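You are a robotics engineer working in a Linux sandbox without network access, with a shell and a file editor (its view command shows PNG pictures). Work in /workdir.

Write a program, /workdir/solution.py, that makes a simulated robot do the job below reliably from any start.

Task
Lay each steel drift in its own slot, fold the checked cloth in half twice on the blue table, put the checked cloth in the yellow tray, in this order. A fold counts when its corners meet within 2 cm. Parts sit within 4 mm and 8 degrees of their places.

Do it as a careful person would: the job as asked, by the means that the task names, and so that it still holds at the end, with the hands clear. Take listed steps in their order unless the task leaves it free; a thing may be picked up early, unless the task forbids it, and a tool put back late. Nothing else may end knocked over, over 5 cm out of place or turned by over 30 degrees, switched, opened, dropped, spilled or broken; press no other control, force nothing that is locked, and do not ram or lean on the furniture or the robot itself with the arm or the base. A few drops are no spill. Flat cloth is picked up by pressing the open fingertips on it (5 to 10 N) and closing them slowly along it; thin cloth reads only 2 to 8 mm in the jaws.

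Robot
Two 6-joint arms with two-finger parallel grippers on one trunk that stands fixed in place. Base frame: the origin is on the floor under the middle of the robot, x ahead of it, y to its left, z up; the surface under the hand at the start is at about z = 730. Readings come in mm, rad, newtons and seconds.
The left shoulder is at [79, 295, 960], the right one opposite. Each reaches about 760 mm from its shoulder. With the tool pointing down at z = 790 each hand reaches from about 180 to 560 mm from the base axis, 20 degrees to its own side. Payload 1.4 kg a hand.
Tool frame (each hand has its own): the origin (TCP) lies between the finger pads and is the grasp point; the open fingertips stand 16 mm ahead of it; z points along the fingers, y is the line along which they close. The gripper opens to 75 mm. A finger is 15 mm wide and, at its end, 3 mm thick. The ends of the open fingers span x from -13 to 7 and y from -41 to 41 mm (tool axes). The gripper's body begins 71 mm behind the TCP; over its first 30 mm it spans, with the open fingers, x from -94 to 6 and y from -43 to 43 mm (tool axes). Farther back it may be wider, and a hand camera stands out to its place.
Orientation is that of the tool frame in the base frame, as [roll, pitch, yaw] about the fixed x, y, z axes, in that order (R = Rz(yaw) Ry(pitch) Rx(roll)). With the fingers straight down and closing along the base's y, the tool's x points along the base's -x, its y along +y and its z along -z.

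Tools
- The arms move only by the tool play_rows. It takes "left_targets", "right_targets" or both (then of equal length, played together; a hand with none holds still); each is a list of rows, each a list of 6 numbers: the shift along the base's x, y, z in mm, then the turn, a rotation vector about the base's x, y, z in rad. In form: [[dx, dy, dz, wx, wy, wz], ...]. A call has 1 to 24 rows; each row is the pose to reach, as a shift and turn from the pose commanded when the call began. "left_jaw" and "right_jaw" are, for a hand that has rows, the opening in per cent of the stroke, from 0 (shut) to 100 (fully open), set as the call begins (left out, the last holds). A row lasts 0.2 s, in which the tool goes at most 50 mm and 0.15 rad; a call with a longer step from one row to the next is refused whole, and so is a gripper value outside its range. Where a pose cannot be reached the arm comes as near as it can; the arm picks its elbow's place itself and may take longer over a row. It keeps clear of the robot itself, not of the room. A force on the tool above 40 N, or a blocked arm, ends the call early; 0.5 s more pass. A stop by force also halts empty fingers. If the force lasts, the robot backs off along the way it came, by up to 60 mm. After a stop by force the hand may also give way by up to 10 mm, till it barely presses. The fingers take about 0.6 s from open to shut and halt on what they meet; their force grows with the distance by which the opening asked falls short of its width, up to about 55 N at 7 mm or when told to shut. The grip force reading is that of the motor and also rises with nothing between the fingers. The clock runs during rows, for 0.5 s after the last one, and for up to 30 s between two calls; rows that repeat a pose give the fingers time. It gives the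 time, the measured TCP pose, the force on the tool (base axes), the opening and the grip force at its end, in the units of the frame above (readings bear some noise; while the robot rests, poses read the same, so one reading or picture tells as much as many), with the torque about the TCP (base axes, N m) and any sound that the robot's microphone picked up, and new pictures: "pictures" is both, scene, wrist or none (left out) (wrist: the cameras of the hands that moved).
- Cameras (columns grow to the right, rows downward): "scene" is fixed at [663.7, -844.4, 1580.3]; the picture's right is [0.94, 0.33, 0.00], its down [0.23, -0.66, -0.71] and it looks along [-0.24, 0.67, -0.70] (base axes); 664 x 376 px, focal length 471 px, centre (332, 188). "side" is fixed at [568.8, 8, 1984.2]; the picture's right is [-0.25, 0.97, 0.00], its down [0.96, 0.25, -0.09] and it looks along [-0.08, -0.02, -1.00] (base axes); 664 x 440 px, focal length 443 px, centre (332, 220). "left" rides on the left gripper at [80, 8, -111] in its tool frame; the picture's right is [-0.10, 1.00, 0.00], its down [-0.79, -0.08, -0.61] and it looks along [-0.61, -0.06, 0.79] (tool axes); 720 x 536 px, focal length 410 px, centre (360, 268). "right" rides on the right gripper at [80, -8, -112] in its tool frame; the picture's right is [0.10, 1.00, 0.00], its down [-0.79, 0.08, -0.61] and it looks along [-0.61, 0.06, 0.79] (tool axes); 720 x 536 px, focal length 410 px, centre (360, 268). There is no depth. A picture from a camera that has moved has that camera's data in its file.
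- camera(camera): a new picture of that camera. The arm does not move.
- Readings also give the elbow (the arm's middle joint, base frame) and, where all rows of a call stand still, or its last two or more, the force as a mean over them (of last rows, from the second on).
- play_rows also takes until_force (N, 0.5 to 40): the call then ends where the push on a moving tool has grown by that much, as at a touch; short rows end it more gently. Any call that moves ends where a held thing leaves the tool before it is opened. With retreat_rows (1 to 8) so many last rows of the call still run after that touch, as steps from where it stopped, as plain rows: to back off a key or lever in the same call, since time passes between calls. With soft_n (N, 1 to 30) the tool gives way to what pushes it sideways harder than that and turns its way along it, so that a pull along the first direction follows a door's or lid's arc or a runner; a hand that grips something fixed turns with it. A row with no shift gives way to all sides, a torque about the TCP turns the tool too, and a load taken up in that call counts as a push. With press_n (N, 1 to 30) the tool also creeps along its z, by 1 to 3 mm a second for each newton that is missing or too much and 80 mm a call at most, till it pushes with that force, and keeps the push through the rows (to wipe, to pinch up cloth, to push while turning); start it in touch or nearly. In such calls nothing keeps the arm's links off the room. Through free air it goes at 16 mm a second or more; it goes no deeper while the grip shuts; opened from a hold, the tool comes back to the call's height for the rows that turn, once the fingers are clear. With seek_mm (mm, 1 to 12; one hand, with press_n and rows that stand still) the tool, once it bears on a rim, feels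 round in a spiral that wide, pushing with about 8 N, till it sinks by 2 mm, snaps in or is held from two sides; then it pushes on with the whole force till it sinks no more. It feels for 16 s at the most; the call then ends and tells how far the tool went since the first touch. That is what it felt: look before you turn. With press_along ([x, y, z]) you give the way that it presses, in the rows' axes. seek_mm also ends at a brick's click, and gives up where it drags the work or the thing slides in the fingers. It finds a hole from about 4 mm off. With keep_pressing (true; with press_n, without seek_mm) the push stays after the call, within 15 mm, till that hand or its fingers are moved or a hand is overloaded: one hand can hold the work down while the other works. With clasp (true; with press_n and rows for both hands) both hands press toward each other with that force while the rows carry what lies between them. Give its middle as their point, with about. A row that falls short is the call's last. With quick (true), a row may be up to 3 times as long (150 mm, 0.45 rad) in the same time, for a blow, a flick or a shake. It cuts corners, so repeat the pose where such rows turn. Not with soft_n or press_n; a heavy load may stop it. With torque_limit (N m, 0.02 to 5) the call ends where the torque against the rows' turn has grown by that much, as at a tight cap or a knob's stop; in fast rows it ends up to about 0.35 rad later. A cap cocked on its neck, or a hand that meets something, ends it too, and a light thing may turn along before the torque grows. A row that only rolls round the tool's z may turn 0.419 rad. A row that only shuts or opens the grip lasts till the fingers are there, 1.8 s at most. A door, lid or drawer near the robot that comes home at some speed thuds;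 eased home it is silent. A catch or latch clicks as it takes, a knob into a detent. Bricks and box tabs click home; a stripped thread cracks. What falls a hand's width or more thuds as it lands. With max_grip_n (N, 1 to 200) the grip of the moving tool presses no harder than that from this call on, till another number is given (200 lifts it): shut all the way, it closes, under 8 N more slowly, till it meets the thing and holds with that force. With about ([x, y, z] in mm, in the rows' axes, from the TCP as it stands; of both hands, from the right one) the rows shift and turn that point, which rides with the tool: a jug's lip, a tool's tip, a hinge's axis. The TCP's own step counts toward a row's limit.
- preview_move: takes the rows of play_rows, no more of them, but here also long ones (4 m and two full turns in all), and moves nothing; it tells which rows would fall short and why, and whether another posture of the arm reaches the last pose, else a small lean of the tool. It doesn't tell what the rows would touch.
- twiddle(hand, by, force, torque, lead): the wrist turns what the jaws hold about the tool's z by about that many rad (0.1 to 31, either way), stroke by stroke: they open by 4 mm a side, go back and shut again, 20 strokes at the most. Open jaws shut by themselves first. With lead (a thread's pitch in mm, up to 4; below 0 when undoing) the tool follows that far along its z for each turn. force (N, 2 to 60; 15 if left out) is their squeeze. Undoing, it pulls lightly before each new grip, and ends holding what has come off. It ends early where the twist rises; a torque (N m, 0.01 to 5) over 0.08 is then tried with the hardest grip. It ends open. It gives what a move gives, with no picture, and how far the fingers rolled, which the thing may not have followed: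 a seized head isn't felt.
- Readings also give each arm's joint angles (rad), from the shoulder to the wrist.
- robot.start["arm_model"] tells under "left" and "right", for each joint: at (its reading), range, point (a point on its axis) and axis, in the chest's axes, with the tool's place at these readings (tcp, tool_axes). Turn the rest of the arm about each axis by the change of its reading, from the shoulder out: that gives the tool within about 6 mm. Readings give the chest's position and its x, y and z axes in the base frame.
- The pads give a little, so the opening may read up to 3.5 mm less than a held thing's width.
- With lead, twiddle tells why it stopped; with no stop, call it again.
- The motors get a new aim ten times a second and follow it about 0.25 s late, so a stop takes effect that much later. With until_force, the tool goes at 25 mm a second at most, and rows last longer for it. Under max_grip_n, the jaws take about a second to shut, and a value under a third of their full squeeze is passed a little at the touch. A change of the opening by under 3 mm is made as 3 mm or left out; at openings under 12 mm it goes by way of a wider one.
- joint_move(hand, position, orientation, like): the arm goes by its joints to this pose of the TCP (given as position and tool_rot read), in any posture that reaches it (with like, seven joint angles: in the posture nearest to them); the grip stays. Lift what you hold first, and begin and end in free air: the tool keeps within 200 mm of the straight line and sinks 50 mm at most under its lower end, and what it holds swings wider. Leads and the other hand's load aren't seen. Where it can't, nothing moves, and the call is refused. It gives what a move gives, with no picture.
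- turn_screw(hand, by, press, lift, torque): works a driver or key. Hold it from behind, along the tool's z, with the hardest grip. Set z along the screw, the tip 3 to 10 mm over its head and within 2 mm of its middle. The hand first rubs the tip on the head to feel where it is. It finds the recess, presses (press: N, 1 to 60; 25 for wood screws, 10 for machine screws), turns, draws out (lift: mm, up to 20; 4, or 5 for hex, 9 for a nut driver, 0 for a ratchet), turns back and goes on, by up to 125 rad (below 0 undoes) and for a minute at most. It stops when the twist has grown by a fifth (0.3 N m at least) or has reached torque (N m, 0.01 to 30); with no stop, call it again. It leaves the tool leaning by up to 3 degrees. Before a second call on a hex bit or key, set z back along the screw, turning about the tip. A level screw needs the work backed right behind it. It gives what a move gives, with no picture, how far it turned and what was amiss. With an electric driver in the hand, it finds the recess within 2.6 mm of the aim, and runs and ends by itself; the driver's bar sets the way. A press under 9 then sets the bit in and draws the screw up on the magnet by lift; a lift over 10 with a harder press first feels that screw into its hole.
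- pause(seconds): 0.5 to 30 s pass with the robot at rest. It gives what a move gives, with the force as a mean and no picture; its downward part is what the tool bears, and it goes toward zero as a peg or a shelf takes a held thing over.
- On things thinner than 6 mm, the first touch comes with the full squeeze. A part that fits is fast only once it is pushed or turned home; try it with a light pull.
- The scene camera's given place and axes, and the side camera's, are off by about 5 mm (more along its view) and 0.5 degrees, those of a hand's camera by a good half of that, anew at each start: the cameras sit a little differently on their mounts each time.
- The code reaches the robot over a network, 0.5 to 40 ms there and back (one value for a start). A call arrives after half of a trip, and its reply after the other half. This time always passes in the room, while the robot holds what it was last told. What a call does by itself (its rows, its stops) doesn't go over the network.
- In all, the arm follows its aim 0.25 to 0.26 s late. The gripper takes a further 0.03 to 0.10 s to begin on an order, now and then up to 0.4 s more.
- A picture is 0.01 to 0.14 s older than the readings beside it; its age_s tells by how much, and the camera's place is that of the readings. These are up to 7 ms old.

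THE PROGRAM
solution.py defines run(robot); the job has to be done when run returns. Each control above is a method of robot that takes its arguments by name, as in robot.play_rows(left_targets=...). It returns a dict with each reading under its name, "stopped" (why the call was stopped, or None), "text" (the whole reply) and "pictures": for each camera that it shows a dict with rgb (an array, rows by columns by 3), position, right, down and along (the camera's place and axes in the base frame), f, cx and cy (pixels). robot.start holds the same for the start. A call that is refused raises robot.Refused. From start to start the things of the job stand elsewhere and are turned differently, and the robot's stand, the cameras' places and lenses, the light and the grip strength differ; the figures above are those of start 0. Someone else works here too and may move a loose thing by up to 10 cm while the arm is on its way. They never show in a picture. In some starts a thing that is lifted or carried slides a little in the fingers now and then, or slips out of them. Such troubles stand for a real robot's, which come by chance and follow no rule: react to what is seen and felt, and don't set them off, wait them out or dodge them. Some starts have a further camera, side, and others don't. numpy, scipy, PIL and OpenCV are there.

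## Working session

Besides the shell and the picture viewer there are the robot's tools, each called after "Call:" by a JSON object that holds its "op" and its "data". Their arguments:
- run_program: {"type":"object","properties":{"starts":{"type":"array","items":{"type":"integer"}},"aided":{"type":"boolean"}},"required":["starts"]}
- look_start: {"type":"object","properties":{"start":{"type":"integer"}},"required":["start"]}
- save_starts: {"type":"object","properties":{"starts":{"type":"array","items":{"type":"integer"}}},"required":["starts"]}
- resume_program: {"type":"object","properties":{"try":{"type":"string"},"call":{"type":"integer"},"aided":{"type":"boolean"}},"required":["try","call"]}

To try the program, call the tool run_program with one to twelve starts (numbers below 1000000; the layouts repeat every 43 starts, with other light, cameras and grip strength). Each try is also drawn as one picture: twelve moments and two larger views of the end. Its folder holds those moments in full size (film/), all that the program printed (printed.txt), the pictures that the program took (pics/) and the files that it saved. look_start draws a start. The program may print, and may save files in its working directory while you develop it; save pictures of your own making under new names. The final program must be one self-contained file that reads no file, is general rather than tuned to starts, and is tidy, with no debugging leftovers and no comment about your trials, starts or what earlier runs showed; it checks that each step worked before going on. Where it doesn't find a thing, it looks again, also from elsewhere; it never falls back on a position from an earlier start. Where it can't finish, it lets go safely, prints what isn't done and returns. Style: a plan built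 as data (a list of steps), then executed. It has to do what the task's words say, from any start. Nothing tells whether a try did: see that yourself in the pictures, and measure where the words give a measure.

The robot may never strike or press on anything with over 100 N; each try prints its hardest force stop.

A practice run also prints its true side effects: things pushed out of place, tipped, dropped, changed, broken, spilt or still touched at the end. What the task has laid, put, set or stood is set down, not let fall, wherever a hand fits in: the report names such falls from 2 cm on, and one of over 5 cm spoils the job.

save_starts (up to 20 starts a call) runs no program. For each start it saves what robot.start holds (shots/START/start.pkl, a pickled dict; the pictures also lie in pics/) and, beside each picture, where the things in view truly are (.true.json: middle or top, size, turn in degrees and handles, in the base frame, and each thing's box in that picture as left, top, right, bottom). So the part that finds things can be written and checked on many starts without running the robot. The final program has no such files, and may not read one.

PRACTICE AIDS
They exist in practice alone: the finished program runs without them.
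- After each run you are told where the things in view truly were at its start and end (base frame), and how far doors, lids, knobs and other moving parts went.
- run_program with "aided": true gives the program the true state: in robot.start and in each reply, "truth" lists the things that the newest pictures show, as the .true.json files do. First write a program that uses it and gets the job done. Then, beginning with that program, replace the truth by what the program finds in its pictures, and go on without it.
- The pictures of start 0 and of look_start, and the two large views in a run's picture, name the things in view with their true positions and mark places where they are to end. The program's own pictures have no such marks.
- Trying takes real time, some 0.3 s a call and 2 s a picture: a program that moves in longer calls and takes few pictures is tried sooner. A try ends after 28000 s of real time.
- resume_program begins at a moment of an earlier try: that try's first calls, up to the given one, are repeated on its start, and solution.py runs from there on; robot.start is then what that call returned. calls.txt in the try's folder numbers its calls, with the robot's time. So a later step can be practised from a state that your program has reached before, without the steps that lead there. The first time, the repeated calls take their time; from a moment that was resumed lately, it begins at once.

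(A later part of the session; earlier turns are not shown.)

```bash
cd /workdir; cat dev/t3.py dev/t5.py dev/t8.py dev/t9.py dev/t10.py dev/lm.py dev/e2.py; cat shots/0/pics/000_scene.true.json | head -150
```

```text
import sys,time; sys.path.insert(0,'dev')
from reg import *; from kin import *
np.set_printoptions(suppress=True,precision=2,linewidth=200)
run=sys.argv[1]
log=pickle.load(open(run+'/log.pkl','rb'))
T=[t for t in log[4][2]['truth'] if t['name']=='blue table'][0]['top']
tab=((abs(G[...,0]-T[0])<270)&(abs(G[...,1]-T[1])<480)&(G[...,0]>T[0]-260))
c=Cam(log[4][2]['pictures']['side']); ch,ok=layers(c,s=0.6); ref,rw,_=warp(c,ch,ok,G); rw*=tab
out=[]; last={}
for i,(n,a,o) in enumerate(log):
    for h in('left','right'):
        if h not in o['pictures'] or 25<i<30: continue
        c=Cam(o['pictures'][h]); ch,ok=layers(c,h,1.5); t=time.time()
        P=np.array(o[h+'_position']); RR=Rot.from_euler('xyz',o[h+'_tool_rot']).as_matrix()
        k=Kin(log[0][2],h); q0,_=k.ik(P,RR,np.array(o[h+'_joint angles'])[J],lim=False)
        c1=c
        if h in last:
            P1,R1=k.fk(q0+last[h]); D=R1@RR.T; c1=c.moved(np.r_[P1+D@(c.p-P)-c.p,logr(D)])
        c2,ncc,sd=register(c1,ch,ok,ref,rw,scales=(8,8,4,4,2,2,1.2,1.2,1.2) if h not in last else (4,4,2,2,1.2,1.2))
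        D=c2.R@c.R.T; P2=c2.p+D@(P-c.p)
        q1,_=k.ik(P2,D@RR,q0,lim=False)
        if h not in last and ncc>0.85: last[h]=q1-q0
        if sd is None: continue
        print(i,h,round(ncc,2),'dp',P2-P,'dr',np.degrees(logr(D)),'dq',np.degrees(q1-q0),'sd',sd[:3].max().round(1),np.degrees(sd[3:]).max().round(2))
        out.append(dict(i=i,h=h,ncc=ncc,q=q0,P=P,R=RR,cp=c.p,cR=c.R,tp=c2.p,tR=c2.R,sd=sd,cmd=o.get('cmd')))
pickle.dump((log[0][2],out),open(run+'/poses.pkl','wb'))
import sys; sys.path.insert(0,'dev')
from kin import *; import pickle
from scipy.optimize import least_squares
np.set_printoptions(suppress=True,precision=2,linewidth=200)
def torque(k,q):
    p,R,Jm=k.fk(q,True)
    return Jm[2]/500
for run in sys.argv[1:]:
  st,D=pickle.load(open(run+'/poses.pkl','rb'))
  K={h:Kin(st,h) for h in('left','right')}
  D=[d for d in D if d['ncc']>0.85]
  for d in D:
      d['mp']=(d['cp']-d['P'])@d['R']; d['mR']=d['R'].T@d['cR']; d['tau']=torque(K[d['h']],d['q'])
  def res(x,raw=False):
    r=[]
    for d in D:
        y=x[6:24] if d['h']=='left' else x[24:42]
        p,R=K[d['h']].fk(d['q']+y[:6]+y[12:18]*d['tau'])
        cp=p+R@(d['mp']+y[6:9]); cR=R@rv(y[9:12])@d['mR']
        W=rv(x[3:6]); c0=np.array([500,0,730]); cp=W@(cp-c0)+c0+x[:3]; cR=W@cR
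        Dm=d['tR']@cR.T; off=d['R']@(-d['mp'])
        r.append(np.r_[(d['tp']+d['tR']@d['cR'].T@off)-(cp+cR@d['cR'].T@off),np.degrees(logr(Dm))])
    r=np.array(r)
    if raw: return r
    pr=np.r_[[8,8,4],[.01]*3,np.tile(np.r_[[.05]*6,[3]*3,[.006]*3,[FL]*6],2)]
    return np.r_[(r/np.array([1,1,1,.2,.2,.2])).ravel(),x/pr]
  for FL in (1e-5,0.05):
    s=least_squares(res,np.zeros(42),loss='soft_l1'); x=s.x; r=res(x,True)
    print(run,FL,'world',x[:3],np.degrees(x[3:6]))
    for y in(x[6:24],x[24:]): print('  dq',np.degrees(y[:6]),'mount',y[6:9],np.degrees(y[9:12]),'flex',np.degrees(y[12:]))
    print('  med abs',np.median(abs(r),0),'90%',np.percentile(abs(r),90,axis=0))
  if run==sys.argv[1]:
    for d,e in zip(D,r): print(d['i'],d['h'][0],d['q'],e)
import sys; sys.path.insert(0,'dev')
from edge import *
from scipy.optimize import least_squares
from scipy.sparse import lil_matrix
np.set_printoptions(suppress=True,precision=2,linewidth=200)
def toolcam(o,h):
    c=Cam(o['pictures'][h]); P=np.array(o[h+'_position']); RR=Rot.from_euler('xyz',o[h+'_tool_rot']).as_matrix()
    c.p=np.array([80.05,7.83,-110.97] if h=='left' else [80.05,-7.78,-112.]); c.R=rv(np.radians([-28.44,-31.36,91.77] if h=='left' else [-30.57,-27.72,81.1])); return c
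D=[]
for s in range(24):
    o=pickle.load(open(f'shots/{s}/start.pkl','rb'))
    for h in('left','right'): D.append((2*s+(h=='right'),toolcam(o,h),75.))
n=48
for r in (26,6,1):
    log=pickle.load(open(f'runs/006_start{r}/log.pkl','rb'))
    for i in (25,26,27,28,29): D.append((n,toolcam(log[i][2],'left'),log[i][2]['left_gripper_width']))
    n+=1
imgs=[logimg(c.rgb) for _,c,_ in D]
# F,E,T2,T1,B,C,D
V=np.array([[-40,0,-35],[-7.6,0,15.5],[2,0,16],[2,2,16],[3.7,6.6,-11.7],[4.5,24,-53],[4.9,23.6,-61.3]],float)
V0=V.copy(); N=[4,1,1,3,4]
def segs(V,c,w):
    out=[];sg=[]
    for s in(-1,1):
        P=V+[0,w/2,0]; P=P*[1,s,1]
        for i,k in enumerate(N):
            if w<25 and i<2: k=0
            t=np.linspace(0.02,.98 if i<4 else .85,k+1)[:,None]; Q=P[i]*(1-t)+P[i+1]*t
            out+=list(np.stack([Q[:-1],Q[1:]],1)); sg+=[s]*k
    return c.proj(np.array(out)),np.array(sg)
X=np.zeros((n,6))
for it,reach in enumerate((10,8,5,3,3,2)):
    Ms=[]
    for (k,c,w),im in zip(D,imgs):
        sg,s=segs(V,c.moved(X[k]),w); Ms.append(measure(im,sg,reach,-s))
    def f(x):
        Vv=x[:21].reshape(7,3); Xx=x[21:].reshape(n,6); r=[]
        for (k,c,w),(nn,p,st) in zip(D,Ms):
            sg,s=segs(Vv,c.moved(Xx[k]),w); r.append(((sg.mean(1)-p)*nn).sum(1)*np.clip(st/0.15,0,1)*2)
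        pr=np.full((7,3),3.); pr[:3,1]=.3; pr[1:4,2]=.3; pr[0]=[10,.5,1]
        return np.concatenate(r+[((Vv-V0)/pr).ravel(),(Xx/[2,2,2,.004,.004,.004]).ravel()])
    x=np.r_[V.ravel(),X.ravel()]; m=len(f(x)); Sp=lil_matrix((m,len(x))); a=0
    for (k,c,w),M in zip(D,Ms): Sp[a:a+len(M[0]),:21]=1; Sp[a:a+len(M[0]),21+6*k:27+6*k]=1; a+=len(M[0])
    for j in range(len(x)): Sp[a+j,j]=1
    r=least_squares(f,x,jac_sparsity=Sp,loss='soft_l1',x_scale='jac',max_nfev=25); V=r.x[:21].reshape(7,3); X=r.x[21:].reshape(n,6)
    print(reach,np.median(abs(r.fun[:a]))/2,np.percentile(abs(r.fun[:a]),90)/2)
print(V); print(X[:48:2].mean(0),X[1:48:2].mean(0),X[:48,:3].std(0),np.degrees(X[:48,3:].std(0))); print(X[48:,:3],np.degrees(X[48:,3:]))
ims=[]
for j in (0,1,50,52):
    k,c,w=D[j]; im=cv2.resize(c.rgb,None,fx=2,fy=2)
    for a,b in segs(V,c.moved(X[k]),w)[0]: cv2.line(im,tuple(((a*2+.5)*16).astype(int)),tuple(((b*2+.5)*16).astype(int)),(0,255,0),1,cv2.LINE_AA,4)
    ims.append(im[380:860,220:1220])
cv2.imwrite('dev/m1.png',np.vstack([np.hstack(ims[:2]),np.hstack(ims[2:])])[:,:,::-1])
import sys,pickle,time; exec(open('src/10_geom.py').read())
np.set_printoptions(suppress=True,precision=2,linewidth=200)
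LEN=[62,84,106,128,150]
def brackets(g):
    floor,h,t,w,pitch,gap,cl=g
    E=[];B=[]
    for i,L in enumerate(LEN):
        y=(i-2)*pitch; e=L/2+cl
        for s in(-1,1):
            P=np.array([(gap/2,-w/2-t),(e+t,-w/2-t),(e+t,w/2+t),(gap/2,w/2+t),(gap/2,w/2),(e,w/2),(e,-w/2),(gap/2,-w/2)])*[s,1]+[0,y]
            for k in range(8):
                a,b=P[k],P[(k+1)%8]; n=[1+i//2+(i>0),2,1+i//2+(i>0),1][k%4]
                for z in(floor,floor+h): E+=list(pieces(at(a,z),at(b,z),norm(a-b)/n))
                E.append(np.array([at(a,floor),at(a,floor+h)]))
            for q in([0,1,6,7],[1,2,5,6],[2,3,4,5]): B.append([at(P[k],z) for k in q for z in(floor,floor+h)])
    return np.array(E),np.array(B)
def outline(v,pose,g):
    E,B=brackets(g); m=v.blank()
    for b in v.project(pose(B)): fill(m,b)
    s=v.project(pose(E)); n=normals(s); mid=s.mean(1); mf=m.astype(np.float32)
    pol=sample(mf,mid+1.8*n)-sample(mf,mid-1.8*n)
    ok=(abs(pol)>0.95)&v.shows(pose(E)).all(1)&(norm(s[:,1]-s[:,0])>4)
    return np.nonzero(ok)[0],pol[ok]
V=np.array([[-49.3,1.89,-34.87],[-5.2,-.4,15.4],[5.42,.43,15.76],[6.21,2.39,15.83],[6.49,7.14,-11.96],[7.23,23.52,-52.97],[4.9,23.6,-61.3]])
run='runs/006_start26'
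log=pickle.load(open(run+'/log.pkl','rb')); st,D=pickle.load(open(run+'/poses.pkl','rb'))
g=np.array([742,8,4,20.6,48.5,36,1.2]); board=flat_pose([591,237,0],0)
views=[]
for d in D:
    if d['h']!='left' or d['i'] in(9,21): continue
    v=View(log[d['i']][2]['pictures']['left']); v.pose=Pose(d['tp'],d['tR'])
    for p in [np.array([[248,208],[280,240],[280,536],[0,536],[0,400],[50,400]]),np.array([[462,192],[448,215],[465,400],[700,420],[650,330]]),np.array([[0,395],[720,385],[720,536],[0,536]])]: fill(v.hidden,p)
    v.hidden=cv2.dilate(v.hidden,disk(8))
    E,_=brackets(g)
    def bp(x): return board.moved(np.r_[x[0],x[1],0,0,0,x[2]])
    t0=time.time()
    x,C,e,f=fit_edges(v,lambda x:outline(v,bp(x),g),lambda x,e:v.project(bp(x)(E[e])),[6,6,.02])
    print(d['i'],x,len(e),f.mean().round(2) if len(e) else 0,round(time.time()-t0,2))
    if len(e)>60 and f.mean()>.6: views.append(v); board=bp(x)
sys.path.insert(0,'dev'); from edge import measure
X=np.zeros((len(views),6))
for it in range(4):
    Ms=[]
    for v,x in zip(views,X):
        vv=v.seen_from(v.pose.moved(x)); e,pol=outline(vv,board,g); E,_=brackets(g)
        Ms.append((e,)+measure(v.log,vv.project(board(E[e])),3 if it<2 else 2,pol))
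    def f(p):
        E,_=brackets(p[:7]); E=board.moved(np.r_[p[7],p[8],0,0,0,p[9]])(E); Xx=p[10:].reshape(-1,6)
        r=[((v.seen_from(v.pose.moved(x)).project(E[e]).mean(1)-q)*n).sum(1)*np.clip(s/.2,0,1)*3 for v,x,(e,n,q,s) in zip(views,Xx,Ms)]
        return np.concatenate(r+[(Xx/[1,1,1,.003,.003,.003]).ravel()])
    r=least_squares(f,np.r_[g,0,0,0,X.ravel()],loss='soft_l1',x_scale='jac',max_nfev=10); p=r.x; g=p[:7]; X=p[10:].reshape(-1,6); board=board.moved(np.r_[p[7],p[8],0,0,0,p[9]])
    print(g,board.p,np.degrees(board.yaw),np.median(abs(r.fun))/3)
print(X[:,:3].T)
ims=[]
for v,x,M in list(zip(views,X,Ms))[-2:]:
    im=cv2.resize(v.rgb,None,fx=2.8,fy=2.8,interpolation=cv2.INTER_CUBIC)
    for a,b in v.seen_from(v.pose.moved(x)).project(board(brackets(g)[0][M[0]])): cv2.line(im,tuple(((a*2.8+.9)*16).astype(int)),tuple(((b*2.8+.9)*16).astype(int)),(0,255,0),1,cv2.LINE_AA,4)
    ims.append(im[:800])
cv2.imwrite('dev/m1.png',ims[-1][:,:,::-1])
import sys,pickle,time; exec(open('src/10_geom.py').read())
sys.path.insert(0,'dev'); from edge import measure
np.set_printoptions(suppress=True,precision=2,linewidth=200)
LEN={'tiny':62,'stubby':84,'short':106,'medium':128,'long':150}
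ANG=np.arange(6)*np.pi/3
def model(L,g,r,eye):
    R,c,s0,tp,s1,pin=g
    xs=[-L/2,-L/2+c,L/2-pin-tp,L/2-pin]; sc=[s0,1,1,s1]
    V=np.array([[[x,R*s*np.cos(a),R*s*np.sin(a)] for a in ANG] for x,s in zip(xs,sc)])
    Nn=np.cross(np.roll(V[:-1],-1,1)-V[:-1],V[1:]-V[:-1]); front=((eye-V[:-1])*Nn).sum(-1)>0
    front=np.vstack([[eye[0]<xs[0]]*6,front,[eye[0]>xs[3]]*6])
    E=[];vis=[]
    for k in range(6):
        for i in range(4): E.append([V[i,k],V[i,(k+1)%6]]); vis.append(front[i,k]|front[i+1,k])
        for i in range(3):
            p=pieces(V[i,k],V[i+1,k],(V[i+1,k,0]-V[i,k,0])/(round((L-35)/14) if i==1 else 1)); E+=list(p); vis+=[front[i+1,k]|front[i+1,k-1]]*len(p)
    a=np.arctan2(eye[2],eye[1])
    ring=lambda x,b: np.array([x,r*np.cos(a+b),r*np.sin(a+b)])
    for b in(-np.pi/2,np.pi/2): p=pieces(ring(xs[3]+3,b),ring(L/2,b),(pin-3)/2); E+=list(p); vis+=[True]*len(p)
    for k in range(8): E.append([ring(L/2,k*np.pi/4),ring(L/2,(k+1)*np.pi/4)]); vis.append(eye[0]>L/2 or k in(0,1,6,7))
    return np.array(E),np.array(vis)
g=np.array([9.24,3,.8,8,.65,24]); rr=np.array([2,2.75,3.5,4.25,5.])
obs=[]
for run in ('runs/006_start26','runs/006_start1'):
  log=pickle.load(open(run+'/log.pkl','rb')); st,D=pickle.load(open(run+'/poses.pkl','rb'))
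  T={t['name'].split()[0]:t for t in log[4][2]['truth'] if 'drift' in t['name']}
  for t in log[0][2]['truth']:
      if 'drift' in t['name']: T[t['name'].split()[0]]=t
  for d in D:
    if d['h']!='left' or d['i'] in(9,21): continue
    v=View(log[d['i']][2]['pictures']['left']); v.pose=Pose(d['tp'],d['tR'])
    for p in [np.array([[248,208],[280,240],[280,536],[0,536],[0,400],[50,400]]),np.array([[462,192],[448,215],[465,400],[700,420],[650,330]]),np.array([[0,395],[720,385],[720,536],[0,536]])]: fill(v.hidden,p)
    v.hidden=cv2.dilate(v.hidden,disk(8))
    for j,(n,L) in enumerate(LEN.items()):
        P0=flat_pose(T[n]['centre'],np.radians(T[n]['yaw']))
        if not v.shows(P0([[-L/2,0,0],[0,0,0],[L/2,0,0]])).all() or norm(P0.p-v.pose.p)>330: continue
        bp=lambda x: P0.moved(np.r_[x[0],x[1],0,0,0,x[2]])
        def ol(x):
            E,vis=model(L,g,rr[j],bp(x).inv()(v.pose.p)); E=E[vis]; return E,np.zeros(len(E))
        x,C,e,f=fit_edges(v,ol,lambda x,e:v.project(bp(x)(e)),[6,6,.04])
        print(run[-2:],d['i'],n,x,len(e),f.mean().round(2))
        obs.append([v,j,L,bp(x)])
for it in range(5):
    Ms=[]
    for v,j,L,P in obs:
        E,vis=model(L,g,rr[j],P.inv()(v.pose.p)); s=v.project(P(E)); vis&=norm(s[:,1]-s[:,0])>3
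        Ms.append((vis,)+measure(v.log,s[vis],3 if it<3 else 2))
    mv=lambda P,x: P.moved(np.r_[x[:3],0,0,x[3]])
    def f(p):
        Xx=p[11:].reshape(-1,4); r=[]
        for (v,j,L,P),x,(vis,n,q,s) in zip(obs,Xx,Ms):
            E,_=model(L,p[:6],p[6+j],P.inv()(v.pose.p)); r.append(((v.project(mv(P,x)(E[vis])).mean(1)-q)*n).sum(1)*np.clip(s/.2,0,1)*3)
        return np.concatenate(r+[Xx[:,2]/3])
    from scipy.sparse import lil_matrix
    p0=np.r_[g,rr,np.zeros(4*len(obs))]; Sp=lil_matrix((len(f(p0)),len(p0))); a=0
    for k,M in enumerate(Ms): Sp[a:a+len(M[1]),:11]=1; Sp[a:a+len(M[1]),11+4*k:15+4*k]=1; a+=len(M[1])
    for k in range(len(obs)): Sp[a+k,13+4*k]=1
    r=least_squares(f,p0,jac_sparsity=Sp,loss='cauchy',x_scale='jac',max_nfev=12); p=r.x; g=p[:6]; rr=p[6:11]
    for o,x in zip(obs,p[11:].reshape(-1,4)): o[3]=mv(o[3],x)
    print(g,rr,np.median(abs(r.fun))/3,np.mean([o[3].p[2] for o in obs]))
ims=[]
for j in range(5):
  for v,_,L,P in sorted([o for o in obs if o[1]==j],key=lambda o:norm(o[3].p-o[0].pose.p))[:2]:
    E,vis=model(L,g,rr[j],P.inv()(v.pose.p)); s=v.project(P(E[vis])); c=s.mean((0,1)); k=min(5,560/np.ptp(s[...,1]),380/np.ptp(s[...,0])) if 0 else 380/max(np.ptp(s[...,0]),np.ptp(s[...,1])*.6)
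    A=np.array([[k,0,200-k*c[0]],[0,k,330-k*c[1]]]); im=cv2.warpAffine(v.rgb,A,(400,660),flags=cv2.INTER_CUBIC)
    for a,b in s@A[:,:2].T+A[:,2]: cv2.line(im,tuple((a*16).astype(int)),tuple((b*16).astype(int)),(0,255,0),1,cv2.LINE_AA,4)
    ims.append(im)
cv2.imwrite('dev/m1.png',np.vstack([np.hstack(ims[::2]),np.hstack(ims[1::2])])[:,:,::-1])
import pickle,sys,cv2,numpy as np
# usage: lm.py run ncols idx[:cam] ...
log=pickle.load(open(sys.argv[1]+'/log.pkl','rb'))
ims=[]
for a in sys.argv[3:]:
    i,_,cam=a.partition(':'); i=int(i)
    for c,p in log[i][2]['pictures'].items():
        if cam and c!=cam: continue
        if not cam and c in('scene','side'): continue
        im=np.zeros((400,640,3),np.uint8); r=p['rgb'][:,:,::-1]
        if c in('scene','side'):
            X=np.array([500,-130,730.]); q=X-p['position']; u=p['f']*(q@p['right'])/(q@p['along'])+p['cx']; v=p['f']*(q@p['down'])/(q@p['along'])+p['cy']
            k=2.4; im=cv2.warpAffine(r,np.array([[k,0,320-k*u],[0,k,200-k*v]]),(640,400),flags=cv2.INTER_CUBIC)
        else: im=r[:400,40:680].copy()
        cv2.putText(im,f'{i} {c}',(5,25),0,0.9,(0,255,0),2); ims.append(im)
n=int(sys.argv[2])
while len(ims)%n: ims.append(ims[0]*0)
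cv2.imwrite('dev/m1.png',np.vstack([np.hstack(ims[i:i+n]) for i in range(0,len(ims),n)]))
def run(robot):
    b=Bot(robot)
    np.set_printoptions(suppress=True,precision=1,linewidth=200)
    def rep(tag,h):
        o=b.last
        cl=[t for t in o.get('truth',[]) if t['name']=='checked cloth']
        print(len(b.log)-1,tag,o[h+'_position'],o[h+'_ft_force'],o[h+'_gripper_width'],o[h+'_finger_force'],o['time_s'],round(time.time()-t0,1),cl[0].get('own_corners') if cl else None)
    t0=time.time()
    h='right'
    for (x,y,w,tilt) in ((640,-190,60,25),(380,-215,40,0)):
        R=tool(7,tilt)
        b.move({h:([x,y,800],R)},right_jaw=w,pictures='wrist'); rep('above',h)
        b.move({h:([x,y,765],R)}); rep('near',h)
        b.rel({h:[0,0,0,0,0,0]},12,press_n=7,press_along=[0,0,-1],pictures='wrist'); rep('press',h); print(b.last['text'][-300:])
        b.rel({h:[0,0,0,0,0,0]},8,press_n=7,press_along=[0,0,-1],right_jaw=0,max_grip_n=40,pictures='both'); rep('shut',h); print(b.last['text'][-300:])
        b.rel({h:[-20,0,80,0,0,0]},6,pictures='both'); rep('lift',h)
        b.rel({h:[20,0,-72,0,0,0]},6,pictures='both'); rep('down',h)
        b.rel({h:[0,0,0,0,0,0]},4,right_jaw=w,pictures='wrist'); rep('open',h)
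        b.rel({h:[-30,0,80,0,0,0]},4,pictures='both'); rep('up',h)
    b.save()
{"time_s": 0.0, "things": [{"name": "long drift", "centre": [384.0, 187.0, 738.0], "size": [150.0, 18.0, 16.0], "yaw": 103.0, "tilt": 0, "foot_top_z": [730.0, 746.0], "box": [357, 120, 366, 156]}, {"name": "medium drift", "centre": [362.0, 377.0, 738.0], "size": [128.0, 18.0, 16.0], "yaw": -97.0, "tilt": 0, "foot_top_z": [730.0, 746.0], "box": [363, 89, 383, 112]}, {"name": "short drift", "centre": [303.0, 168.0, 738.0], "size": [106.0, 18.0, 16.0], "yaw": 123.0, "tilt": 0, "foot_top_z": [730.0, 746.0], "box": [328, 124, 341, 149]}, {"name": "stubby drift", "centre": [432.0, 330.0, 738.0], "size": [84.0, 18.0, 16.0], "yaw": -136.0, "tilt": 0, "foot_top_z": [730.0, 746.0], "box": [378, 107, 404, 118]}, {"name": "tiny drift", "centre": [458.0, 145.0, 738.0], "size": [62.0, 18.0, 16.0], "yaw": -45.0, "tilt": 0, "foot_top_z": [730.0, 746.0], "box": [376, 143, 390, 159]}, {"name": "checked cloth", "centre": [493.0, -95.0, 731.0], "corners": [[361.0, -270.0, 731.0], [673.0, -228.0, 731.0], [628.0, 84.0, 731.0], [316.0, 38.0, 731.0]], "top_z": 741.0, "own_corners": [[316.0, 38.0, 731.0], [361.0, -270.0, 731.0], [673.0, -228.0, 731.0], [628.0, 84.0, 731.0]], "lies_open": 1.0, "box": [295, 167, 440, 281]}, {"name": "blue table", "top": [545.0, -15.0, 730.0], "size": [1000.0, 580.0], "yaw": -90.0}, {"name": "yellow tray", "top": [422.0, -390.0, 734.0], "size": [219.0, 219.0], "yaw": -96.0}, {"name": "yellow tray", "centre": [422.0, -390.0, 745.0], "size": [225.0, 225.0, 30.0], "yaw": -96.0, "tilt": 0, "foot_top_z": [730.0, 760.0], "box": [227, 246, 369, 352]}]}
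```

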